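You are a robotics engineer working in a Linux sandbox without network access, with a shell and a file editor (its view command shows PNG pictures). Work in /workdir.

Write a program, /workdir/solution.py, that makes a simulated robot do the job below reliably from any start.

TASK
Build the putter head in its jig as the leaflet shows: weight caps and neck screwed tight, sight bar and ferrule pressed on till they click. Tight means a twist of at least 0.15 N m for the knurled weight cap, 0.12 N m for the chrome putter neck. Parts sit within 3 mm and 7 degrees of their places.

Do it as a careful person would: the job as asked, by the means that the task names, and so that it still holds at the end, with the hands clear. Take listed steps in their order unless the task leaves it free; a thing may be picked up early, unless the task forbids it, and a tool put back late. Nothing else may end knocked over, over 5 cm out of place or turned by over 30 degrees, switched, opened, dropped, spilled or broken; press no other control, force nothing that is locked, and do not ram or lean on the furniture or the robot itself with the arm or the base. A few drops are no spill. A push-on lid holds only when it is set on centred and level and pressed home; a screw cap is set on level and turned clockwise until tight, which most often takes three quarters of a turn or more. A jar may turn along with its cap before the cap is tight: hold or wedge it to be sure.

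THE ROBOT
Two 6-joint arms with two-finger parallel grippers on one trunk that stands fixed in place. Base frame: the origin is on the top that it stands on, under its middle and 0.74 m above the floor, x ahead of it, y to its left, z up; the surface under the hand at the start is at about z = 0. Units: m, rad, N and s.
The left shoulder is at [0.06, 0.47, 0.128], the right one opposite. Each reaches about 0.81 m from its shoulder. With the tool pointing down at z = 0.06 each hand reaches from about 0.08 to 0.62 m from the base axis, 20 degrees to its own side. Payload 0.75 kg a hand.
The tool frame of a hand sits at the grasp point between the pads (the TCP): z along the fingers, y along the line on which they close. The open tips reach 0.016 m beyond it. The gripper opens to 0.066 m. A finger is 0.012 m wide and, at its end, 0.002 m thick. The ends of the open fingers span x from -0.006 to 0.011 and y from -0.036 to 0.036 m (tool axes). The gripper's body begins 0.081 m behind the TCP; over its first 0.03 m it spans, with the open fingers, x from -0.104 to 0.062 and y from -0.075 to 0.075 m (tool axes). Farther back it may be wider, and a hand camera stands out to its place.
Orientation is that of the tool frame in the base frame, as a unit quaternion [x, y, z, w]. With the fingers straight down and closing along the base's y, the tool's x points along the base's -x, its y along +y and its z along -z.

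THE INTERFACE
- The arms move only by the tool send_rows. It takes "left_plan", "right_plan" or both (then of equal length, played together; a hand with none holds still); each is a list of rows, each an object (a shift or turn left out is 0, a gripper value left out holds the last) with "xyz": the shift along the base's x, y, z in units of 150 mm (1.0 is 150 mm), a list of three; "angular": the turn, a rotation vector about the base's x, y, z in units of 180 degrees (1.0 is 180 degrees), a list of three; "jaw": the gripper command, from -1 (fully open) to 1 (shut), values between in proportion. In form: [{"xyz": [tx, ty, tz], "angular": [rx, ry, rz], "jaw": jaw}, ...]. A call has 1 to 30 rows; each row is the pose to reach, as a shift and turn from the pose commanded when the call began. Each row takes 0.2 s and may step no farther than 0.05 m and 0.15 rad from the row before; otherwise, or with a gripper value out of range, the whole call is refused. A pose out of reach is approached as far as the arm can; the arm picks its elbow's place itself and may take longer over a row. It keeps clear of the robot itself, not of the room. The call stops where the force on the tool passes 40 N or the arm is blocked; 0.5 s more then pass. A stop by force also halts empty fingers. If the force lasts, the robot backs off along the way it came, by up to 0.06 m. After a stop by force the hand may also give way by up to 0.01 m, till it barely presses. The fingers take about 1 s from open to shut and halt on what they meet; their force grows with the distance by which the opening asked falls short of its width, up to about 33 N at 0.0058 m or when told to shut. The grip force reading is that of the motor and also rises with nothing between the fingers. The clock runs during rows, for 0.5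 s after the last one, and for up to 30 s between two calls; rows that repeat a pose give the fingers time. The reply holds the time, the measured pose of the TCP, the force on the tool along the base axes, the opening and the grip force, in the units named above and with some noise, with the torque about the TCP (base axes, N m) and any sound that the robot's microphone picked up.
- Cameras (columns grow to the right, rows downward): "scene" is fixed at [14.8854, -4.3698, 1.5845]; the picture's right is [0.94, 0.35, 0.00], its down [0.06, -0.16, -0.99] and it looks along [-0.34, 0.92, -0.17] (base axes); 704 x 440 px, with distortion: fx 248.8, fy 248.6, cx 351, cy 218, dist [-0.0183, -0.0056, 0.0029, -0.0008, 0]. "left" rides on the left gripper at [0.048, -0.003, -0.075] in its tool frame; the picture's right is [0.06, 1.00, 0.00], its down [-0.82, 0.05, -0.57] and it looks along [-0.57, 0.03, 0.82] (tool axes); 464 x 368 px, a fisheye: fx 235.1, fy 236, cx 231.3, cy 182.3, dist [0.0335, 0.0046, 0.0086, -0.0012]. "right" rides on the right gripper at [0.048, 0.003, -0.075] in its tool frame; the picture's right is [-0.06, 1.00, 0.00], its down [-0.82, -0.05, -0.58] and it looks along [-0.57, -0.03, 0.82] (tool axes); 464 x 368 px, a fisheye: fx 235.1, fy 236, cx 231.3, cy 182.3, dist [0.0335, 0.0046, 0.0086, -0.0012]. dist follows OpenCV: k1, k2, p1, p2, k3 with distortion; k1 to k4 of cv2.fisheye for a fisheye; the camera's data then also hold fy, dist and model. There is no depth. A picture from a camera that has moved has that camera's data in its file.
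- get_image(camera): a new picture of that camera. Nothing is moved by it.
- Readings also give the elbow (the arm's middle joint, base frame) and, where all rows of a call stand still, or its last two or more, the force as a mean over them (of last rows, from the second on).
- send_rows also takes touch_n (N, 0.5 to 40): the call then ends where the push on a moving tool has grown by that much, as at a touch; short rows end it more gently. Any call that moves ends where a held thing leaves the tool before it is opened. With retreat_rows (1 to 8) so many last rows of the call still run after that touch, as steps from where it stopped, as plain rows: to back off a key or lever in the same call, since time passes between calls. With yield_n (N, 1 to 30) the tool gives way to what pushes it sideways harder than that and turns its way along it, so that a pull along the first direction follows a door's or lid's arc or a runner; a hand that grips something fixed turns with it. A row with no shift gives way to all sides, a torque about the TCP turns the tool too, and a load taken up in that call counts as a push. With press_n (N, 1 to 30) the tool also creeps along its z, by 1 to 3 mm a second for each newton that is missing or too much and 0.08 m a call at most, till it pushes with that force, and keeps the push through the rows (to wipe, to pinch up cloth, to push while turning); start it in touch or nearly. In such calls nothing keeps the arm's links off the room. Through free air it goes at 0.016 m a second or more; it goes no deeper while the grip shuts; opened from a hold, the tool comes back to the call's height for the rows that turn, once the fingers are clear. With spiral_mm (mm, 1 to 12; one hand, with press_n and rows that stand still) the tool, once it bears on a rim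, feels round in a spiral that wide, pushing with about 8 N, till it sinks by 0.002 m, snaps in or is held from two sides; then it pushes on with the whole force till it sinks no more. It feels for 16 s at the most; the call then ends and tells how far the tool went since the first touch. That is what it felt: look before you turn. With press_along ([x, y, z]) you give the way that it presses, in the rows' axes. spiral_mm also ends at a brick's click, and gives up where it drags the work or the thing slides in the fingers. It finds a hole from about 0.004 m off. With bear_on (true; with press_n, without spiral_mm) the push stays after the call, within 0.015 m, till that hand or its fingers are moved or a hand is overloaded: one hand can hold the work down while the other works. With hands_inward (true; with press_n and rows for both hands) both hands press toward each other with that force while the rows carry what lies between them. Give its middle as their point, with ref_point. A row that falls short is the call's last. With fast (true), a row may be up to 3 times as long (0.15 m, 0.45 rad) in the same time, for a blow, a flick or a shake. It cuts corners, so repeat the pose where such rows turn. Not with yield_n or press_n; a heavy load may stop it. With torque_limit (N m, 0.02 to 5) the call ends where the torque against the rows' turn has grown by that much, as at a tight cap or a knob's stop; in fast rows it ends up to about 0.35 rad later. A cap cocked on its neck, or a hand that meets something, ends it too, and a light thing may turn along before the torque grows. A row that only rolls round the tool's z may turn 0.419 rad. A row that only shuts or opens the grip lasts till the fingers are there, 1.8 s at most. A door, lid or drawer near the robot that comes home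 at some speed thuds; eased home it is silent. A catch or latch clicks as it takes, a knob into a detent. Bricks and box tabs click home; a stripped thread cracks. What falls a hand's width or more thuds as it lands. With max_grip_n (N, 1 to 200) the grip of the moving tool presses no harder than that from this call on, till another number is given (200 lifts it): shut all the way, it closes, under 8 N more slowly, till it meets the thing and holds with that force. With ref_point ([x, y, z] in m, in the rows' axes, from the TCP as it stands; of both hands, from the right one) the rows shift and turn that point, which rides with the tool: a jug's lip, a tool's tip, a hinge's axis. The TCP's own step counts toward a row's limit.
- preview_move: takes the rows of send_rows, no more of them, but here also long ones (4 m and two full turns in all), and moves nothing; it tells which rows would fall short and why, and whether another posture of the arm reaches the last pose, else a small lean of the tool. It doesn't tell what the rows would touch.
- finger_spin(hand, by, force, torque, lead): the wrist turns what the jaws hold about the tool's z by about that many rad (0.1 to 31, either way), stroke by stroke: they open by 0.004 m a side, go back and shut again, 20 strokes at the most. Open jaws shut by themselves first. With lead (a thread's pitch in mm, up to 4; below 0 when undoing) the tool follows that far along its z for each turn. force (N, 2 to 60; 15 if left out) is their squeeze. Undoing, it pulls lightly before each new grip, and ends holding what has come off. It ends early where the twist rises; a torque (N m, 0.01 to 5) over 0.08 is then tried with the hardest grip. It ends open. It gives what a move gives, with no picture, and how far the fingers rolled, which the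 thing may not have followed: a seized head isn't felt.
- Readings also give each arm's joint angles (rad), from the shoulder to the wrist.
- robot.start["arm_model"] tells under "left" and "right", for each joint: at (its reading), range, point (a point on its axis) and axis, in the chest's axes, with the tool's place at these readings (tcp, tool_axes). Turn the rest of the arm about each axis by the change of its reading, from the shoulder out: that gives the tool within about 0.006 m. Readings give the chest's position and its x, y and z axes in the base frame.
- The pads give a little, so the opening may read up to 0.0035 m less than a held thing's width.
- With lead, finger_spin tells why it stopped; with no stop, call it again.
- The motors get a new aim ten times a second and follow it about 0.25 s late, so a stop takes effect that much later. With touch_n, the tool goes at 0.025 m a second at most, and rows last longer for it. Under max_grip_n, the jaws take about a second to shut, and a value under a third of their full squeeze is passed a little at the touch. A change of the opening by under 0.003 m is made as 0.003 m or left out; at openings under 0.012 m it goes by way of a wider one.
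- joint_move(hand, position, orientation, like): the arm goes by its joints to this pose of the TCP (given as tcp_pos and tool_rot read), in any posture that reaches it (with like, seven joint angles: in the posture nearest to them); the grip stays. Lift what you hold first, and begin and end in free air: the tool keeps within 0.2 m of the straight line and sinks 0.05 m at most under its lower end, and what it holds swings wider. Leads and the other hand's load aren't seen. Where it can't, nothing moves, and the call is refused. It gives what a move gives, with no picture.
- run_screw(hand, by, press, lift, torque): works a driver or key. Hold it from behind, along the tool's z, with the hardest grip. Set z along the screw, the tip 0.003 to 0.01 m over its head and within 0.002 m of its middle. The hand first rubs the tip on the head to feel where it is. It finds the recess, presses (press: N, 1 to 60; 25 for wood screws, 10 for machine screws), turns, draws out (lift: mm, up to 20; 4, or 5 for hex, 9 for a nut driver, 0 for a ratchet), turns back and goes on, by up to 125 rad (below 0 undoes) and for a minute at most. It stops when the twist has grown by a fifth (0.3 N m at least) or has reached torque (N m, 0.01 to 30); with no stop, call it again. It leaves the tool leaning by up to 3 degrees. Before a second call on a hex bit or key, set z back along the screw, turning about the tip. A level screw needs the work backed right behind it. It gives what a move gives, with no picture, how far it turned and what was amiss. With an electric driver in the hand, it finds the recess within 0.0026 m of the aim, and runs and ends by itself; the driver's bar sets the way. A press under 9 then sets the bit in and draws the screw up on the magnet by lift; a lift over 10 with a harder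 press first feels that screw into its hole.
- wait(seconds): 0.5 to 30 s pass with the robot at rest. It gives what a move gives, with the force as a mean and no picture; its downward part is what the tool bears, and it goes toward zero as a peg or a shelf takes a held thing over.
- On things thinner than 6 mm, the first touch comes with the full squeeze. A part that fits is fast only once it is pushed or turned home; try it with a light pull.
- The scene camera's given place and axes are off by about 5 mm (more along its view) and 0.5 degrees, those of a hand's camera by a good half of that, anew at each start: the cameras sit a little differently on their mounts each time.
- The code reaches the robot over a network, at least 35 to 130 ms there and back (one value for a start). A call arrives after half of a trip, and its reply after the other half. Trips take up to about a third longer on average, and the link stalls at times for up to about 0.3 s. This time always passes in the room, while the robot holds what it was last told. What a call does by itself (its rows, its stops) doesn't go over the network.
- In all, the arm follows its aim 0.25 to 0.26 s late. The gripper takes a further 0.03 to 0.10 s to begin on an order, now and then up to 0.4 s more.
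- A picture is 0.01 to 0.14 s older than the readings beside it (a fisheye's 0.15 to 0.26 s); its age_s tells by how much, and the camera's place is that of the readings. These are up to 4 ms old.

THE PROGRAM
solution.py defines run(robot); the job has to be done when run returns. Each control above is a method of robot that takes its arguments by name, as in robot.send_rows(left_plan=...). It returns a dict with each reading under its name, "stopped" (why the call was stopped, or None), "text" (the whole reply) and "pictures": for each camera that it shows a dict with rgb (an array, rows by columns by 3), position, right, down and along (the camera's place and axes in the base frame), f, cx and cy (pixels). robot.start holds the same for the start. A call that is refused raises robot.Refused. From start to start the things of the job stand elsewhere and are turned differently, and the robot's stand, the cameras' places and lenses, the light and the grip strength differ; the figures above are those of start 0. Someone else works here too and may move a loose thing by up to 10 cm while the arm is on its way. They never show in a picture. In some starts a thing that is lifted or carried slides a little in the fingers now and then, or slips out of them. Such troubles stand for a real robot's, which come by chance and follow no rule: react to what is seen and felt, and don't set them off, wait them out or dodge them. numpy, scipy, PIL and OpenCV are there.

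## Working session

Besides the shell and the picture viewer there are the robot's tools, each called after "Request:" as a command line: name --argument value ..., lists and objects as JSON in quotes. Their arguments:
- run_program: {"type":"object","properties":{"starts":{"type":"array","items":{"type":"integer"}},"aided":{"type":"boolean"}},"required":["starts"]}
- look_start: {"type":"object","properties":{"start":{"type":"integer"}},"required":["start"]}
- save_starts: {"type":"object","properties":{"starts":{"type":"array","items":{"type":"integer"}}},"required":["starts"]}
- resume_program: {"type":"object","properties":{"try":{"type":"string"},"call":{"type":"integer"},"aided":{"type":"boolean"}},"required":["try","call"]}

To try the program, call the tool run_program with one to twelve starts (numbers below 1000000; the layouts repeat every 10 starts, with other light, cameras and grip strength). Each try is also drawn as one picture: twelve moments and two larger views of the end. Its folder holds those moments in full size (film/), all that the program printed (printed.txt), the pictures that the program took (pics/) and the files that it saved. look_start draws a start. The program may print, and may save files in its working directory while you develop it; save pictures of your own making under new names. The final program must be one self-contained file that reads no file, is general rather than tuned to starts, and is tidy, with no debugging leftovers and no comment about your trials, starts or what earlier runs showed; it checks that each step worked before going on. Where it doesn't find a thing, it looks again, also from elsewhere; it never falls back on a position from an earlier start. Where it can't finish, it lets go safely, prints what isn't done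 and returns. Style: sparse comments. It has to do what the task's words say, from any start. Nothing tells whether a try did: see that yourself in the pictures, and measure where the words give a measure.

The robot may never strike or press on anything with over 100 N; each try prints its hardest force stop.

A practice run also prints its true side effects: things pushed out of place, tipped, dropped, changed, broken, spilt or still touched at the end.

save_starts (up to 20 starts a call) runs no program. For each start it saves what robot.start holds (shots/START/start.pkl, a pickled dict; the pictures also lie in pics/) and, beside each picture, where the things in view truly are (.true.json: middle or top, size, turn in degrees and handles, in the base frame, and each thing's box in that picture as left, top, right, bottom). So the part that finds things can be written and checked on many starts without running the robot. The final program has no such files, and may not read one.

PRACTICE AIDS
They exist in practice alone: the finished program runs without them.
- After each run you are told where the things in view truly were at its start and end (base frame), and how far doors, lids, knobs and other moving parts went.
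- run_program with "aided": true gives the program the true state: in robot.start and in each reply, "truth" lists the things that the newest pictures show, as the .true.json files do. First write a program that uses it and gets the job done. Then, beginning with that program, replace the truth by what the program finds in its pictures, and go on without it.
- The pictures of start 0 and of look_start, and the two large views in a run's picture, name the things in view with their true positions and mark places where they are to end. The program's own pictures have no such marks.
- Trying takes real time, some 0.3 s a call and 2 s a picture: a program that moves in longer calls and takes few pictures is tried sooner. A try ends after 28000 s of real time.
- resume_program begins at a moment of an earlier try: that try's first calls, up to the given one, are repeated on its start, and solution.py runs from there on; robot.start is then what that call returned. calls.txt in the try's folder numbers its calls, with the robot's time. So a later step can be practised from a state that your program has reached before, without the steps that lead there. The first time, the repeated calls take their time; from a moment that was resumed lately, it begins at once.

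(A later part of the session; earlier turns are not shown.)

```bash
cd /workdir && cat src/a_geom.py src/b_models.py
```

```text
"""Builds the putter head in its jig, guided by fitting part models to the cameras' pictures."""
from itertools import product

import cv2
import numpy as np
from scipy.ndimage import gaussian_filter1d
from scipy.optimize import linprog
from scipy.spatial.transform import Rotation

MM = 1e-3
DEG = np.pi / 180
UP = np.array([0.0, 0.0, 1.0])


# ---------------------------------------------------------------- poses

def rot(vec):
    return Rotation.from_rotvec(vec).as_matrix()


def rotvec(R):
    return Rotation.from_matrix(R).as_rotvec()


def orthogonal(R):
    u, _, v = np.linalg.svd(R)
    return u @ v


def pose(p=(0, 0, 0), R=None):
    T = np.eye(4)
    T[:3, 3] = p
    if R is not None:
        T[:3, :3] = R
    return T


def flat(x, y, z=0.0, yaw=0.0):
    return pose((x, y, z), rot(UP * yaw))


def at_mm(x, y, z=0.0, yaw=0.0):
    return flat(x * MM, y * MM, z * MM, yaw * DEG)


def inv(T):
    return pose(-T[:3, :3].T @ T[:3, 3], T[:3, :3].T)


def apply(T, P):
    return np.asarray(P) @ T[:3, :3].T + T[:3, 3]


def nudged(T, d):
    """T shifted by d[:3] and turned about its own origin by d[3:], in the parent's axes."""
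    return pose(T[:3, 3] + d[:3], rot(d[3:]) @ T[:3, :3])


def gap(A, B):
    """The nudge that takes B to A."""
    return np.r_[A[:3, 3] - B[:3, 3], rotvec(A[:3, :3] @ B[:3, :3].T)]


def raised(T, dz):
    return pose(T[:3, 3] + UP * dz, T[:3, :3])


def yaw_of(T):
    return np.arctan2(T[1, 0] - T[0, 1], T[0, 0] + T[1, 1])


def tilt_of(T):
    return np.arccos(np.clip(T[2, 2], -1, 1))


def wrap(a):
    return (a + np.pi) % (2 * np.pi) - np.pi


def norm(v):
    return np.linalg.norm(v, axis=-1)


def unit(v):
    return v / (norm(v)[..., None] + 1e-12)


# ---------------------------------------------------------------- solids (sizes in mm)

class Prism:
    """A convex solid between two polygons with matching corners."""

    def __init__(self, low, high, colour, wall=None):
        low, high = np.array(low, float) * MM, np.array(high, float) * MM
        self.colour, self.wall = colour, wall or colour
        corners = np.vstack([low, high])
        self.centre = (corners.min(0) + corners.max(0)) / 2
        self.radius = norm(corners - self.centre).max()
        nxt = np.roll(np.arange(len(low)), -1)
        normals = np.vstack([np.cross(low[nxt] - low + high[nxt] - high, high - low)]
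                            + [np.cross(p, p[nxt]).sum(0) for p in (low, high)])
        on_face = np.vstack([low, low[0], high[0]])
        normals = unit(normals * np.sign((normals * (on_face - corners.mean(0))).sum(1))[:, None])
        self.normals, self.offsets = normals, (normals * on_face).sum(1)
        self.starts, self.ends = np.vstack([low, high, low]), np.vstack([low[nxt], high[nxt], high])

    def edges(self, eye):
        return self.starts, self.ends

    def distance(self, P):
        return (P @ self.normals.T - self.offsets).max(-1)

    def hit(self, eye, rays):
        rate = rays @ self.normals.T
        rate[np.abs(rate) < 1e-9] = 1e-9
        t = (self.offsets - self.normals @ eye) / rate
        enter = np.where(rate < 0, t, -np.inf)
        face = enter.argmax(1)
        near = enter[np.arange(len(t)), face]
        far = np.where(rate > 0, t, np.inf).min(1)
        return np.where((near < far) & (near > 0), near, np.inf), self.normals[face]


class Cylinder:
    """An upright cylinder, or with a top radius a blunt cone."""

    def __init__(self, x, y, r, z0, z1, colour, wall=None, top=None):
        top = r if top is None else top
        self.colour, self.wall = colour, wall or colour
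        self.centre = np.array([x, y, (z0 + z1) / 2]) * MM
        self.r, self.half, self.taper = (r + top) / 2 * MM, (z1 - z0) / 2 * MM, (top - r) / (z1 - z0)
        self.radius = np.hypot(max(r, top) * MM, self.half)

    def edges(self, eye):
        e = eye - self.centre
        side = np.arccos(np.clip((self.r + self.taper * e[2]) / max(norm(e[:2]), 1e-9), -1, 1))
        a = np.r_[np.linspace(0, 2 * np.pi, 49), np.arctan2(e[1], e[0]) + np.array([side, -side])]
        ring = np.c_[np.cos(a), np.sin(a), 0 * a]
        low, high = (self.centre + (self.r + self.taper * z) * ring + UP * z for z in (-self.half, self.half))
        return np.vstack([low[:48], high[:48], low[49:]]), np.vstack([low[1:49], high[1:49], high[49:]])

    def distance(self, P):
        e = P - self.centre
        z = np.clip(e[..., 2], -self.half, self.half)
        return np.maximum(norm(e[..., :2]) - self.r - self.taper * z, np.abs(e[..., 2]) - self.half)

    def hit(self, eye, rays):
        e = eye - self.centre
        dz = np.where(np.abs(rays[:, 2]) < 1e-9, 1e-9, rays[:, 2])
        r, dr = self.r + self.taper * e[2], self.taper * dz
        a = (rays[:, :2] ** 2).sum(1) - dr * dr + 1e-12
        b = rays[:, :2] @ e[:2] - r * dr
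        disc = b * b - a * (e[:2] @ e[:2] - r * r)
        root = np.sqrt(np.maximum(disc, 0))
        cap_in, cap_out = (-np.sign(dz) * self.half - e[2]) / dz, (np.sign(dz) * self.half - e[2]) / dz
        wall_in, wall_out = (-b - root) / a, (root - b) / a
        wall_in[(a < 0) & (dr < 0)], wall_out[(a < 0) & (dr > 0)] = -np.inf, np.inf
        near, far = np.maximum(wall_in, cap_in), np.minimum(wall_out, cap_out)
        normal = (e + rays * near[:, None]) * [1 / self.r, 1 / self.r, 0]
        normal[cap_in > wall_in] = -np.sign(dz[cap_in > wall_in, None]) * UP
        return np.where((disc > 0) & (near < far) & (near > 0), near, np.inf), normal


def slab(outline, z0, z1, colour, top=None, wall=None):
    top = outline if top is None else top
    return Prism([(x, y, z0) for x, y in outline], [(x, y, z1) for x, y in top], colour, wall)


def rect(x0, x1, y0, y1):
    return [(x0, y0), (x1, y0), (x1, y1), (x0, y1)]


def box(x0, x1, y0, y1, z0, z1, colour):
    return slab(rect(x0, x1, y0, y1), z0, z1, colour)


def tongue(x0, x1, y0, y1, r0, r1):
    """A rectangle whose two corners at y1 are rounded."""
    a = np.linspace(0, np.pi / 2, 6)
    return ([(x0, y0), (x1, y0)] + [(x1 - r1 + r1 * np.cos(t), y1 - r1 + r1 * np.sin(t)) for t in a]
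            + [(x0 + r0 - r0 * np.sin(t), y1 - r0 + r0 * np.cos(t)) for t in a])


def mirrored(outline, sign):
    return [(sign * x, y) for x, y in outline]


class Body:
    """Solids with a pose: in the world, or in the frame of its parent."""

    def __init__(self, name, solids, T=None, parent=None):
        self.name, self.solids, self.parent = name, solids, parent
        self.T = np.eye(4) if T is None else T
        self.corners = np.vstack([np.zeros((0, 3))] + [s.edges(UP)[0][::1 if isinstance(s, Prism) else 6] for s in solids])

    def world(self):
        return self.T if self.parent is None else self.parent.world() @ self.T

    def place(self, T):
        self.T = T if self.parent is None else inv(self.parent.world()) @ T

    def attach(self, parent):
        T = self.world()
        self.parent = parent
        self.place(T)

    def distance(self, P):
        local = apply(inv(self.world()), P)
        return np.min([s.distance(local) for s in self.solids], axis=0)

    def middle(self):
        return apply(self.world(), (self.corners.min(0) + self.corners.max(0)) / 2)

    def rides_on(self, other):
        return self is other or (self.parent is not None and self.parent.rides_on(other))


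def cast(bodies, eye, rays):
    """Range, colour, upward part of the normal and body index of what each ray meets first."""
    n = len(rays)
    depth = np.where(rays[:, 2] < -1e-3, -eye[2] / np.minimum(rays[:, 2], -1e-3), 9.0)
    colour, facing, owner = np.tile(np.array(TABLE, float), (n, 1)), np.ones(n), np.full(n, -1)
    for k, body in enumerate(bodies):
        if not body.solids:
            continue
        T = body.world()
        e, d = apply(inv(T), eye), rays @ T[:3, :3]
        to = np.array([s.centre for s in body.solids]) - e
        reach = (to ** 2).sum(1) - np.array([s.radius for s in body.solids]) ** 2
        close = (to @ d.T) > np.where(reach > 0, np.sqrt(np.abs(reach)), -9)[:, None]
        for solid, row in zip(body.solids, close):
            idx = np.flatnonzero(row)
            if len(idx):
                t, normal = solid.hit(e, d[idx])
                won = t < depth[idx]
                idx = idx[won]
                depth[idx], owner[idx], facing[idx] = t[won], k, normal[won] @ T[2, :3]
                colour[idx] = np.where(facing[idx, None] < 0.4, solid.wall, solid.colour)
    return depth, colour, facing, owner


# ---------------------------------------------------------------- the kit (mm; +y is the putter's rear)

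TABLE, WOOD, STEEL, BASE = (88, 130, 105), (210, 175, 122), (198, 204, 211), (74, 73, 73)
NYLON, WHITE, BLACK, HOLE = (245, 245, 236), (250, 250, 244), (66, 66, 72), (26, 26, 30)
BLUE, ORANGE, RED, DARK_RED = (52, 110, 205), (238, 128, 48), (205, 45, 45), (105, 14, 18)
BRASS, GREY, FINGER, JET = (138, 106, 40), (122, 120, 120), (40, 43, 42), (36, 34, 36)
CHROME, MIRROR = (110, 110, 113), (-1, -1, -1)
VAGUE = ("leaflet", "knuckle")
ROUND = ("brass ring", "red ring", "weight cap", "neck", "ferrule")
GLOSSY = (*ROUND, "face insert")

JIG_TOP, BAR_TOP, WING_TOP, PLATE_THICK = 14.0, 20.0, 4.0, 6.0
STUD_X, STUD_Y, STUD_TOP = 39.0, 32.1, 27.0
PIN_X, PIN_Y, PIN_TOP, NECK_STUD_TOP = 45.0, -34.0, 27.0, 35.0
POCKET_Y, SLOT_Y = -34.6, -45.85
NECK_SHOULDER, NECK_TOP = 42.3, 62.0


def jig_solids():
    solids = [box(-98.6, 98.6, -78, 78, 0, 2.5, BASE), box(-79.85, 79.85, -74.75, 74.75, 2.5, 13.1, STEEL)]
    blocks = [(rect(37, 53.1, -54.5, -45), rect(37, 53.1, -54.5, -48.5)), (rect(31, 47.1, 54.9, 64.8), rect(31, 47.1, 58.6, 64.8))]
    blocks += [(rect(56.6, 65.7, y - 8.1, y + 8.1), rect(59.4, 65.7, y - 8.1, y + 8.1)) for y in (-29.9, 25)]
    for s in (1, -1):
        for foot, top in blocks:
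            foot, top = mirrored(foot, s), mirrored(top, s)
            solids += [slab(foot, 13.1, 19, NYLON), slab(foot, 19, 22.3, NYLON, top)]
        solids.append(Cylinder(s * 14.8, 35, 3.8, 13.1, 19.1, NYLON))
    return solids


def frame_solids():
    slot, pocket, top = (SLOT_Y - 2.45, SLOT_Y + 2.45), (POCKET_Y - 5.5, POCKET_Y + 5.5), BAR_TOP + 0.4
    solids = [box(-33.7, 33.7, slot[1], pocket[0], 0, top, BLACK), box(-33.7, 33.7, pocket[1], -25.3, 0, top, BLACK),
              box(-33.7, 33.7, -50, slot[1], 0, 3, BLACK), box(-22, 22, -25.3, 3, 0, WING_TOP, BLACK),
              box(-6.7, 6.7, -25.3, 42.5, 0, BAR_TOP - 0.15, BLACK), box(-20.7, 20.7, *pocket, 0, BAR_TOP - 5, HOLE)]
    for s in (1, -1):
        solids += [slab(mirrored(outline, s), 0, top, BLACK) for outline in (
            rect(33.7, 56, -50, -25.3), rect(29.3, 33.7, -50, slot[0]), rect(20.7, 33.7, *pocket))]
        solids += [slab(mirrored(tongue(22, 56, -25.3, 50, 13, 13), s), 0, WING_TOP, BLACK),
                   Cylinder(s * STUD_X, STUD_Y, 3, WING_TOP, STUD_TOP - 0.9, GREY),
                   Cylinder(s * PIN_X, PIN_Y, 3, BAR_TOP, (NECK_STUD_TOP if s > 0 else PIN_TOP) - 0.9, GREY)]
    return solids


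def plate_solids():
    solids = [box(-56, 56, -9, 9, 0, PLATE_THICK, WHITE), slab(tongue(-17, 17, 9, 79, 8, 8), 0, PLATE_THICK, WHITE)]
    for s in (1, -1):
        solids += [Cylinder(s * PIN_X, 0, 3.45, 1, PLATE_THICK + 0.05, (110, 100, 85)),
                   box(s * 6.7 - 1.3, s * 6.7 + 1.3, 19, 71, PLATE_THICK, 8.4, WHITE)]
    return solids


def ring_solids(colour):
    return [Cylinder(0, 0, 12.75, 0, 8, colour, MIRROR), Cylinder(0, 0, 4.0, 7, 8.05, MIRROR)]


def cap_solids():
    return [Cylinder(0, 0, 11.9, 0, 10.8, GREY, MIRROR, 11.5), Cylinder(0, 0, 3.4, -0.05, 1, HOLE)]


def neck_solids():
    hexagon = [(9.2 * np.sin(a), 9.2 * np.cos(a)) for a in np.arange(6) * np.pi / 3]
    return [slab(hexagon, 0, 12, CHROME, wall=MIRROR), Cylinder(0, 0, 8, 12, NECK_SHOULDER, CHROME, MIRROR, 6.1),
            Cylinder(0, 0, 3.95, NECK_SHOULDER, NECK_TOP - 0.5, CHROME, MIRROR)]


def finger_solids(s):
    def section(x0, x1, y0, y1, z):
        return [(x, s * y, z) for x, y in rect(x0, x1, y0, y1)]
    finger = [Prism(section(-2.2, 7.7, 0, 1.7, 16.15), section(-18.8, 17, 4.5, 21.4, -30), FINGER)]
    knuckle = [Prism(section(-27, 16, 4, 28, -30), section(-45, 16, 8, 50, -72), FINGER),
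               box(10, 27.5, *sorted((6 * s, 30 * s)), -66, -41, FINGER)]
    return finger, knuckle


class Kit:
    """Everything on the table, each part where the kit holds it."""

    def __init__(self):
        self.jig = Body("jig", jig_solids())
        self.frame = Body("frame", frame_solids())
        self.board = Body("peg board", [box(-115, 115, -87.5, 87.5, 0, 8, WOOD)]
                          + [Cylinder(x, y, 2.5, 8, 15, WOOD) for x in (-90, -30, 30, 90) for y in (-57.5, 2.5)])
        self.rest = Body("plate rest", [box(-50, 50, -95, 95, 0, 8, WOOD), box(-42.4, 42.4, -84, -66, 8, 16, WOOD)])
        self.leaflet = Body("leaflet", [slab(rect(-210, 210, -97, 97), 0, 265, WHITE, rect(-210, 210, 43, 47))])

        def on_board(name, solids, x, y, yaw=0):
            return Body(name, solids, at_mm(x, y, 8, yaw), self.board)
        self.brass = [on_board("brass ring", ring_solids(BRASS), x, -57.5) for x in (-30, -90)]
        self.red = [on_board("red ring", ring_solids(DARK_RED), x, -57.5) for x in (90, 30)]
        self.caps = [on_board("weight cap", cap_solids(), x, 2.5) for x in (-90, -30)]
        self.neck = on_board("neck", neck_solids(), 30, 2.5)
        self.ferrule = on_board("ferrule", [Cylinder(0, 0, 6.6, 0, 15, JET, MIRROR)], 90, 2.5)
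        self.damper = on_board("damper", [box(-19.8, 19.8, -4.8, 4.8, 0.5, 13.6, BLUE)], -55, 62.5)
        self.bar = on_board("sight bar", [box(-5, 5, -26.9, 26.9, 0, 10.1, RED), box(-1.2, 1.2, -25, 25, 9, 10.2, WHITE)], 50, 62.5, 90)
        self.insert = Body("face insert", [box(-32.9, 32.9, -1.85, 1.85, 0, 23, ORANGE)], at_mm(0, -75, 8), self.rest)
        self.plate = Body("crown plate", plate_solids(), at_mm(0, -25, 16.3), self.rest)
        self.stands = [self.jig, self.frame, self.board, self.rest]
        self.bodies = self.stands + [*self.brass, *self.red, *self.caps, self.neck, self.ferrule, self.damper, self.bar,
                                     self.insert, self.plate]

    def family(self, body):
        return [b for b in self.bodies if b.rides_on(body)]
```

```bash
cd /workdir && cat src/c_see.py src/d_find.py
```

```text
# ---------------------------------------------------------------- pictures

def camera_pose(pic):
    return pose(pic["position"], orthogonal(np.c_[pic["right"], pic["down"], pic["along"]]))


class View:
    """A picture, with its camera as a body."""

    def __init__(self, pic, camera):
        self.camera = camera
        self.rgb = pic["rgb"].astype(np.float32)
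        self.size = np.array(self.rgb.shape[1::-1])
        self.f = np.array([pic["f"], pic.get("fy", pic["f"])])
        self.c = np.array([pic["cx"], pic["cy"]])
        self.dist = np.array(pic.get("dist", np.zeros(5)), float)
        self.fisheye = pic.get("model") == "fisheye"
        r, g, b = self.rgb[::3, ::3].reshape(-1, 3).T
        green = (g > 1.15 * r) & (g > 1.05 * b) & (g > 50)
        self.gain = np.ones(3)
        if green.sum() > 200:
            seen = np.array([np.median(c[green]) for c in (r, g, b)]) / TABLE
            self.gain = seen[1] * (seen / seen[1]) ** 0.5

    def bent(self, angle):
        k, a2 = self.dist, angle * angle
        return angle * (1 + a2 * (k[0] + a2 * (k[1] + a2 * (k[2] + a2 * k[3]))))

    def distorted(self, xy):
        k1, k2, p1, p2, k3 = self.dist
        x, y = xy[..., 0], xy[..., 1]
        r2 = np.minimum(x * x + y * y, 4.0)
        radial = 1 + r2 * (k1 + r2 * (k2 + r2 * k3))
        return np.stack([x * radial + 2 * p1 * x * y + p2 * (r2 + 2 * x * x),
                         y * radial + p1 * (r2 + 2 * y * y) + 2 * p2 * x * y], -1)

    def project(self, P):
        Q = apply(inv(self.camera.world()), P)
        if self.fisheye:
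            r = norm(Q[..., :2]) + 1e-12
            xy = Q[..., :2] * (self.bent(np.minimum(np.arctan2(r, Q[..., 2]), 1.7)) / r)[..., None]
        else:
            xy = self.distorted(Q[..., :2] / np.maximum(Q[..., 2:], 1e-3))
        return xy * self.f + self.c

    def rays(self, uv):
        xy = (uv - self.c) / self.f
        if self.fisheye:
            r = norm(xy) + 1e-12
            angle = r.copy()
            for _ in range(6):
                angle *= r / self.bent(angle)
            d = np.c_[xy * (np.sin(angle) / r)[:, None], np.cos(angle)]
        else:
            plain = xy.copy()
            for _ in range(6):
                plain += xy - self.distorted(plain)
            d = unit(np.c_[plain, np.ones(len(xy))])
        return d @ self.camera.world()[:3, :3].T

    def eye(self):
        return self.camera.world()[:3, 3]

    def inside(self, uv, margin=5):
        ok = ((uv > margin) & (uv < self.size - 1 - margin)).all(-1)
        return ok & (norm(uv - self.c) < 1.12 * self.f[0] - margin) if self.fisheye else ok

    def sample(self, uv, image=None):
        image = self.rgb if image is None else image
        return cv2.remap(image, uv.astype(np.float32), None, cv2.INTER_LINEAR, borderMode=cv2.BORDER_REPLICATE)

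    def predict(self, bodies, uv):
        _, colour, facing, owner = cast(bodies, self.eye(), self.rays(uv))
        return colour * (SIDE_SHADE + (1 - SIDE_SHADE) * np.maximum(facing, 0))[:, None], owner


SIDE_SHADE = 0.68
TAPS = np.arange(-3.75, 4, 0.5)
WINDOW = np.exp(-0.5 * (TAPS / 2.0) ** 2)
WINDOW /= WINDOW.sum()
ANY_STEP = np.tanh(TAPS / 0.9) * WINDOW / np.sqrt(np.tanh(TAPS / 0.9) ** 2 @ WINDOW)


class Edges:
    """Points on the visible edges of some bodies, each with the colours expected across it."""

    def __init__(self, view, scene, bodies, spacing=3.0, most=450):
        self.view, self.bodies = view, bodies
        eye = view.eye()
        found = [self.points(body, scene, eye, spacing, most) for body in bodies]
        self.which = np.concatenate([np.full(len(f[0]), k) for k, f in enumerate(found)])
        self.local, self.along = (np.concatenate([f[i] for f in found]) for i in range(2))
        uv, self.normal = self.pixels()
        taps = (uv[:, None] + TAPS[:, None] * self.normal[:, None]).reshape(-1, 2)
        colours, owner = view.predict(scene, taps)
        colours, owner = colours.reshape(-1, len(TAPS), 3), owner.reshape(-1, len(TAPS))
        mid = len(TAPS) // 2
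        keep = norm(colours[:, mid] - colours[:, mid - 1]) > 8
        keep &= ~np.isin(owner, [k for k, b in enumerate(scene) if b.name in VAGUE]).any(1)
        self.shiny = (colours[:, mid - 2:mid + 2, 0] < 0).any(1)
        self.colours = gaussian_filter1d(np.where(colours < 0, GREY, colours), 1.6, axis=1, mode="nearest")
        for name in ("which", "local", "along", "normal", "colours", "shiny"):
            setattr(self, name, getattr(self, name)[keep])

    def points(self, body, scene, eye, spacing, most):
        T = body.world()
        lines = [s.edges(apply(inv(T), eye)) for s in body.solids]
        a, b = np.vstack([l[0] for l in lines]), np.vstack([l[1] for l in lines])
        marks = np.linspace(0, 1, 5)[:, None, None]
        length = norm(np.diff(self.view.project(apply(T, a + marks * (b - a))), axis=0)).sum(0)
        ends = np.cumsum(length)
        run = np.arange(spacing / 2, ends[-1], spacing)
        line = np.searchsorted(ends, run)
        local = b[line] + (a - b)[line] * ((ends[line] - run) / length[line])[:, None]
        P = apply(T, local)
        keep = np.flatnonzero(self.view.inside(self.view.project(P)))
        to = P[keep] - eye
        keep = keep[cast(scene, eye, unit(to))[0] > norm(to) - 0.3 * MM]
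        if len(keep) > most:
            keep = keep[np.linspace(0, len(keep) - 1, most).astype(int)]
        return local[keep], unit(b - a)[line[keep]]

    def world(self, local=None):
        local = self.local if local is None else local
        P = np.empty_like(local)
        for k, body in enumerate(self.bodies):
            P[self.which == k] = apply(body.world(), local[self.which == k])
        return P

    def pixels(self):
        uv = self.view.project(self.world())
        t = unit(self.view.project(self.world(self.local + 1e-5 * self.along)) - uv)
        return uv, np.c_[-t[:, 1], t[:, 0]]

    def match(self, reach):
        """How well each edge's colours fit the picture at each shift along its normal."""
        self.uv, _ = self.pixels()
        self.shifts = np.arange(-reach, reach + 0.25, 0.5)
        offsets = np.arange(TAPS[0] - reach, TAPS[-1] + reach + 0.25, 0.5)
        seen = self.view.sample(self.uv[:, None] + offsets[:, None] * self.normal[:, None])
        seen = np.lib.stride_tricks.sliding_window_view(seen, len(TAPS), axis=1)
        want = np.minimum(self.colours * self.view.gain, 252).transpose(0, 2, 1)
        want_mean, seen_mean = want @ WINDOW, seen @ WINDOW
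        want = want - want_mean[..., None]
        want_power = (want ** 2 @ WINDOW).sum(-1)[:, None] + 1.0
        seen_power = ((seen ** 2) @ WINDOW - seen_mean ** 2).sum(-1)
        common = np.maximum(np.einsum("nsck,nck->ns", seen, want * WINDOW), 0)
        self.shape = common ** 2 / (want_power * (seen_power + 12.0))
        strength = np.log(np.maximum(common / want_power, 1e-3))
        tone = np.log(seen_mean + 25) - np.log(want_mean + 25)[:, None]
        bright = tone.mean(-1)
        hue = norm(tone - bright[..., None])
        odd = (strength / 1.1) ** 2 + (bright / np.where(bright < 0, 0.55, 0.35)) ** 2 + (hue / 0.25) ** 2
        self.score = self.shape ** 2 * np.exp(-0.5 * odd)
        self.weight = np.minimum(1.0, 0.25 + np.sqrt(want_power[:, 0]) / 40)
        wild = self.shiny | np.array([b.name in GLOSSY for b in self.bodies])[self.which]
        self.shape[wild] = ((seen[wild] @ ANY_STEP) ** 2).sum(-1) / (seen_power[wild] + 40.0)
        self.score[wild], self.weight[wild] = 0.8 * self.shape[wild] ** 2, 0.7

    def peaks(self, expected, spread):
        """The shift of the best match near the expected one, and its score."""
        rows = np.arange(len(self.score))
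        inner = self.score[:, 1:-1]
        top = (inner >= self.score[:, :-2]) & (inner >= self.score[:, 2:])
        near = np.exp(-0.5 * ((self.shifts[1:-1] - expected[:, None]) / spread) ** 2)
        j = (inner * top * near).argmax(1) + 1
        lo, mid, hi = (self.shape[rows, j + k] for k in (-1, 0, 1))
        fine = np.clip(0.5 * (hi - lo) / np.maximum(2 * mid - lo - hi, 1e-6), -1, 1)
        return self.shifts[j] + 0.5 * fine, self.score[rows, j] * top[rows, j - 1]

    def riding(self, mover):
        """For each edge: 1 where it moves with the mover, -1 where the camera does, else 0."""
        return (np.array([b.rides_on(mover) for b in self.bodies], float) - self.view.camera.rides_on(mover))[self.which]

    def slopes(self, mover):
        """Pixels along each normal for a nudge of the mover, in its parent's axes."""
        P = self.world()
        uv = self.view.project(P)
        g = np.stack([((self.view.project(P + 1e-6 * e) - uv) * self.normal).sum(1) for e in np.eye(3)], 1) / 1e-6
        axes = np.eye(3) if mover.parent is None else mover.parent.world()[:3, :3]
        return np.c_[g @ axes, np.cross(P - mover.world()[:3, 3], g) @ axes] * self.riding(mover)[:, None]

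    def agreement(self):
        """The share of the edges that the picture shows in their places."""
        self.match(2)
        shift, score = self.peaks(np.zeros(len(self.uv)), 1.0)
        return self.weight @ (np.minimum(1, score / 0.4) * np.exp(-0.5 * (shift / 0.9) ** 2)) / (self.weight.sum() + 3)


def sigma(x=0, y=0, z=0, rx=0, ry=0, rz=0):
    """The covariance of a nudge, from deviations in mm and degrees."""
    return np.diag((np.array([x * MM, y * MM, z * MM, rx * DEG, ry * DEG, rz * DEG]) + 1e-6) ** 2)


class Match:
    """A body's fitted pose, the share of edges that agree with it, and the covariance left."""

    def __init__(self, T, share, spread):
        self.T, self.share, self.spread = T, share, spread


def fit(view, scene, bodies, mover, spread, start=None, reaches=(4, 2, 2)):
    """The pose of the mover, near its present one, at which the bodies' edges best match the picture."""
    home, stiffness = mover.T, np.linalg.inv(spread)
    mover.T = home if start is None else start
    for reach in reaches:
        edges = Edges(view, scene, bodies, 3.0 if reach < 4 else 4.0)
        if len(edges.local) < 5:
            mover.T = home
            return Match(home, 0.0, spread)
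        edges.match(reach + 1)
        J, drift, x = edges.slopes(mover), gap(mover.T, home), np.zeros(6)
        for width in np.geomspace(reach, max(0.6, reach / 5), 7):
            shift, score = edges.peaks(J @ x, 1.5 * width)
            w = edges.weight * score / (1 + ((shift - J @ x) / width) ** 2) ** 2 / max(0.7, width) ** 2
            left = np.linalg.inv((J.T * w) @ J + stiffness)
            x = left @ (J.T @ (w * shift) - stiffness @ drift)
        mover.T = nudged(mover.T, x)
    match, mover.T = Match(mover.T, edges.agreement(), left), home
    return match


def slide_search(view, scene, bodies, mover, nudges, keep=1):
    """The poses of the mover, out of the given nudges, at which the bodies' edges best meet the picture."""
    edges = Edges(view, scene, bodies, 4.0, 160)
    if len(edges.local) < 5:
        return []
    want = np.log(np.minimum(edges.colours[:, [2, -3]] * view.gain, 252) + 25)
    step = want[:, 1] - want[:, 0]
    image = np.log(cv2.GaussianBlur(view.rgb, (0, 0), 1.2) + 25)
    axes = np.eye(3) if mover.parent is None else mover.parent.world()[:3, :3]
    P, pivot, sign = edges.world(), mover.world()[:3, 3], edges.riding(mover)[:, None]
    scores = []
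    for chunk in np.array_split(nudges, len(nudges) // 400 + 1):
        turn, shift = rot(chunk[:, 3:] @ axes.T), chunk[:, :3] @ axes.T
        ahead = (P - pivot) @ turn.transpose(0, 2, 1) + pivot + shift[:, None]
        back = (P - pivot - shift[:, None]) @ turn + pivot
        uv = view.project(np.where(sign > 0, ahead, np.where(sign < 0, back, P)))
        a, b = (view.sample(uv + s * edges.normal, image) for s in (-2.5, 2.5))
        contrast = np.clip(((b - a) * step).sum(-1) / ((step ** 2).sum(-1) + 0.02), 0, 1)
        wrong = ((a - want[:, 0]) ** 2 + (b - want[:, 1]) ** 2).sum(-1)
        score = np.where(edges.shiny, 0.5 * np.minimum(1, norm(b - a) / 0.4), contrast * np.exp(-wrong))
        scores.append((score * view.inside(uv, 2)).sum(1))
    scores, best = np.concatenate(scores), []
    for _ in range(keep):
        k = scores.argmax()
        best.append(nudged(mover.T, nudges[k]))
        scores[(np.abs(nudges - nudges[k]) <= 0.16 * np.ptp(nudges, axis=0)).all(1)] = -1
    return best


def best_fit(view, scene, bodies, mover, spread, nudges, reaches=(4, 2, 2), loyalty=0.08):
    """The fit from the mover's present pose, unless one from among the nudges is clearly better."""
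    near = fit(view, scene, bodies, mover, spread, None, reaches)
    far = [fit(view, scene, bodies, mover, spread, T, reaches) for T in slide_search(view, scene, bodies, mover, nudges, 2)]
    return max([near] + far, key=lambda m: m.share + loyalty * (m is near))


def grid(x=0, y=0, z=0, rx=0, ry=0, rz=0):
    """All nudges from spans (half width, step) in mm and degrees."""
    spans = [np.arange(-s[0], s[0] + 1e-6, s[1]) if s else np.zeros(1) for s in (x, y, z, rx, ry, rz)]
    return np.stack(np.meshgrid(*spans), -1).reshape(-1, 6) * [MM, MM, MM, DEG, DEG, DEG]


# ---------------------------------------------------------------- finding things anywhere

def tones(rgb):
    """Brightness and two hues, scaled so that 1 is a telling difference."""
    r, g, b = np.moveaxis(np.log(np.asarray(rgb, np.float32) + 20), -1, 0)
    return np.stack([(r + g + b) / 3 / 0.4, (r - g) / 0.16, (b - g) / 0.2], -1)


def alike(a, b):
    return np.exp(-0.5 * ((a - b) ** 2).sum(-1)).astype(np.float32)


class Plan:
    """A picture redrawn as seen from straight above, true to scale at one height."""

    def __init__(self, view, hiders, centre, half, step, z=0.0, known=None):
        self.view, self.step, self.z = view, step, z
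        self.corner = np.asarray(centre[:2]) - half
        n = np.round(2 * np.broadcast_to(half, 2) / step).astype(int)
        x, y = np.meshgrid(self.corner[0] + step * np.arange(n[0]), self.corner[1] + step * np.arange(n[1]))
        P = np.stack([x, y, np.full_like(x, z)], -1)
        uv = view.project(P)
        ahead = unit(P - view.eye()) @ view.camera.world()[:3, 2]
        self.seen = view.inside(uv, 2) & (ahead > (0.2 if view.fisheye else 0.5))
        self.seen[self.seen] = cast(hiders, view.eye(), unit(P[self.seen] - view.eye()))[3] < 0
        blur = max(0.5, 0.4 * step * view.f[0] / max(view.eye()[2] - z, 0.05))
        self.tones = tones(view.sample(uv, cv2.GaussianBlur(view.rgb, (0, 0), blur)) / view.gain)
        self.odd = self.seen.astype(np.float32)
        if known:
            expected = view.predict(known, uv[self.seen])[0]
            self.odd[self.seen] = (1 - alike(self.tones[self.seen], tones(np.abs(expected)))) * (expected[:, 0] > 0)
            self.odd = cv2.morphologyEx(self.odd, cv2.MORPH_OPEN, np.ones((3, 3)))

    def like(self, colour):
        return self.odd if colour == MIRROR else alike(self.tones, tones(colour)) * (0.2 * self.seen + 0.8 * self.odd)

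    def green(self):
        bright, red, blue = np.moveaxis(self.tones - tones(TABLE), -1, 0)
        return self.seen & (np.abs(red) < 1.2) & (np.abs(blue) < 1.2) & (np.abs(bright) < 1.5)

    def pick(self, image, P):
        uv = ((P[..., :2] - self.corner) / self.step).astype(np.float32)
        return cv2.remap(image.astype(np.float32), uv, None, cv2.INTER_LINEAR)


def stencil(bodies, step, least):
    """Masks by colour of some bodies seen from above, about the first one's origin; None is their surround."""
    origin = bodies[0].world()[:3, 3] * [1, 1, 0]
    reach = max(norm(apply(b.world(), b.corners)[:, :2] - origin[:2]).max() for b in bodies)
    rim = max(2, round(0.15 * reach / step))
    n = int(reach / step) + rim + 1
    x, y = np.meshgrid(*2 * [np.arange(-n, n + 1) * step])
    _, colour, _, owner = cast(bodies, origin + 3 * UP, unit(np.c_[x.ravel(), y.ravel(), np.full(x.size, -3.0)]))
    body = (owner >= 0).reshape(x.shape)
    masks = {None: (cv2.dilate(body.astype(np.uint8), np.ones((2 * rim + 1,) * 2)) > 0) & ~body}
    for c in np.unique(colour[owner >= 0], axis=0):
        mask = (colour == c).all(1).reshape(x.shape) & body
        if mask.sum() > least * body.sum():
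            masks[tuple(c)] = mask
    return {c: m.astype(np.float32) / m.sum() ** 0.5 for c, m in masks.items()}


def sightings(plan, bodies, turns, count, least=0.015):
    """The likeliest poses of the first body, turned about the vertical and slid from where it is."""
    masks = stencil(bodies, plan.step, least)
    maps = {c: plan.like(c) for c in masks if c}
    main = max(maps, key=lambda c: masks[c].sum())
    maps[None] = (plan.seen * (1 - np.clip(2 * maps[main], 0, 1))).astype(np.float32)
    size = len(masks[None])
    scores = []
    for turn in turns:
        M = cv2.getRotationMatrix2D((size // 2, size // 2), -turn / DEG, 1)
        shares = {c: cv2.filter2D(maps[c] + np.float32(0.1) * ~plan.seen, -1, cv2.warpAffine(m, M, m.shape), borderType=0) / m.sum()
                  for c, m in masks.items()}
        scores.append(sum(masks[c].sum() * np.log(np.maximum(share, 0) + 0.1) for c, share in shares.items()))
    scores, home, found = np.array(scores), bodies[0].world(), []
    for _ in range(count):
        k, row, col = np.unravel_index(scores.argmax(), scores.shape)
        found.append(pose(np.r_[plan.corner + plan.step * np.array([col, row]), home[2, 3]], rot(UP * turns[k]) @ home[:3, :3]))
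        near = size // 5 + 1
        scores[np.abs(wrap(turns - turns[k])) < 0.6, max(0, row - near):row + near, max(0, col - near):col + near] = -np.inf
    return found


def leaflet_pose(plans, work):
    """Where a tent of the leaflet's size, facing the work, best covers the paper seen on the green table."""
    maps = []
    for plan in plans:
        green = cv2.morphologyEx(plan.green().astype(np.uint8), cv2.MORPH_OPEN, np.ones((5, 5)))
        if green.sum() < 500:
            continue
        table = cv2.fillConvexPoly(np.zeros_like(green), cv2.convexHull(cv2.findNonZero(green)), 1)
        bright, red, blue = np.moveaxis(plan.tones - tones((190, 186, 175)), -1, 0)
        paper = plan.seen & (table > 0) & (bright > -1.8) & (np.abs(red) < 0.9) & (np.abs(blue) < 0.9)
        maps.append((plan, cv2.GaussianBlur(paper - 1.5 * plan.green(), (0, 0), 1.5)))

    def scores(places, n):
        u, v = (a.ravel() for a in np.meshgrid((np.arange(2 * n) + 0.5) / n - 1, (np.arange(n) + 0.5) / n))
        P = np.vstack([np.c_[0.21 * u, s * 0.097 * (1 - v), 0 * v] for s in (1, -1)]
                      + [np.c_[0 * u + s * 0.21, 0.097 * u * (1 - v), 0 * v] for s in (1, -1)])
        P += np.outer(np.tile(v, 4), [0, 0.045, 0.265])
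        area = np.vstack([np.outer(0 * u + 0.42, [0, s * 0.265, 0.097 - s * 0.045]) for s in (1, -1)]
                         + [np.outer(0.194 * (1 - v), [s * 0.265, 0, 0]) for s in (1, -1)]) / len(u)
        turn = rot(UP * places[:, 2:]).transpose(0, 2, 1)
        P, area = P @ turn + np.c_[places[:, :2], 0 * places[:, 0]][:, None], area @ turn
        total = 0
        for plan, image in maps:
            to = P - plan.view.eye()
            ground = plan.view.eye() + to * (plan.view.eye()[2] / np.maximum(-to[..., 2:], 1e-3))
            total = total + (plan.pick(image, ground) * np.maximum(-(area * to).sum(-1), 0) / norm(to) ** 3).sum(1)
        return total

    if not maps:
        return None, 0.0
    best = np.array([0.35, 0.0, 0.0])
    for n, spans in ((4, ((400, 25), (550, 50), (90, 10))), (8, ((40, 8), (64, 16), (10, 2.5))), (14, ((9, 3), (16, 4), (3, 1)))):
        places = best + grid(x=spans[0], y=spans[1], rz=spans[2])[:, [0, 1, 5]]
        behind = np.sin(places[:, 2]) * (work[0] - places[:, 0]) < np.cos(places[:, 2]) * (work[1] - places[:, 1])
        places[behind, 2] += np.pi
        score = np.concatenate([scores(chunk, n) for chunk in np.array_split(places, len(places) // 500 + 1)])
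        best = places[score.argmax()]
    return flat(best[0], best[1], 0, best[2]), score.max()


def presence(view, scene, body):
    """The share of a body's pixels that look more like it than like the scene without it."""
    uv = view.project(apply(body.world(), body.corners))
    uv = np.stack(np.meshgrid(*np.linspace(uv.min(0), uv.max(0), 40).T), -1).reshape(-1, 2)
    colour, owner = view.predict([body] + scene, uv)
    mine = (owner == 0) & view.inside(uv, 1)
    if mine.sum() < 20:
        return 0.0
    seen, behind = tones(view.sample(uv[mine][None])[0] / view.gain), view.predict(scene, uv[mine])[0]
    absent = np.where(behind[:, 0] < 0, 1.5, norm(seen - tones(np.abs(behind))))
    there = np.where(colour[mine, 0] < 0, 1.0, np.minimum(norm(seen - tones(np.abs(colour[mine]))), 5))
    return np.mean(1 / (1 + np.exp(np.clip(2 * (there - np.minimum(absent, 4.5)), -9, 9))))


def gaps_under(part, things):
    """Points on the part's underside, from its middle, and their heights above what lies beneath."""
    P, middle = apply(part.world(), part.corners), part.middle()
    xy = np.stack(np.meshgrid(*np.linspace(P.min(0), P.max(0), 24).T[:2]), -1).reshape(-1, 2)
    up = unit(np.c_[xy - middle[:2], np.full(len(xy), 3.0)])
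    depth, _, _, owner = cast([part], middle - 3 * UP, up)
    P = (up * depth[:, None] - 3 * UP)[owner == 0]
    return P, cast(things, middle + 3 * UP, unit(P - 3 * UP))[0] - norm(P - 3 * UP)


def beds(part, things, eye):
    """Where along the line of sight the part can rest: level, and tilted by what lies under it, if that is uneven."""
    def move(dz, a=0.0, b=0.0):
        middle, turn = part.middle(), rot([np.arctan(b), -np.arctan(a), 0])
        part.T = pose(middle + (middle - eye) * dz / (middle - eye)[2] - turn @ middle, turn) @ part.T
        return part.T

    for _ in range(2):
        P, gaps = gaps_under(part, things)
        level = move(-np.median(gaps - P[:, 2]) - P[:, 2].min())
    P, gaps = gaps_under(part, things)
    if np.ptp(gaps - P[:, 2]) < MM:
        return [level]
    for _ in range(2):
        P, gaps = gaps_under(part, things)
        move(*linprog([1, 0, 0], -np.c_[np.ones(len(P)), P[:, :2]], gaps, bounds=[(None, None)] + 2 * [(-0.4, 0.4)]).x)
    return [level, part.T]
```

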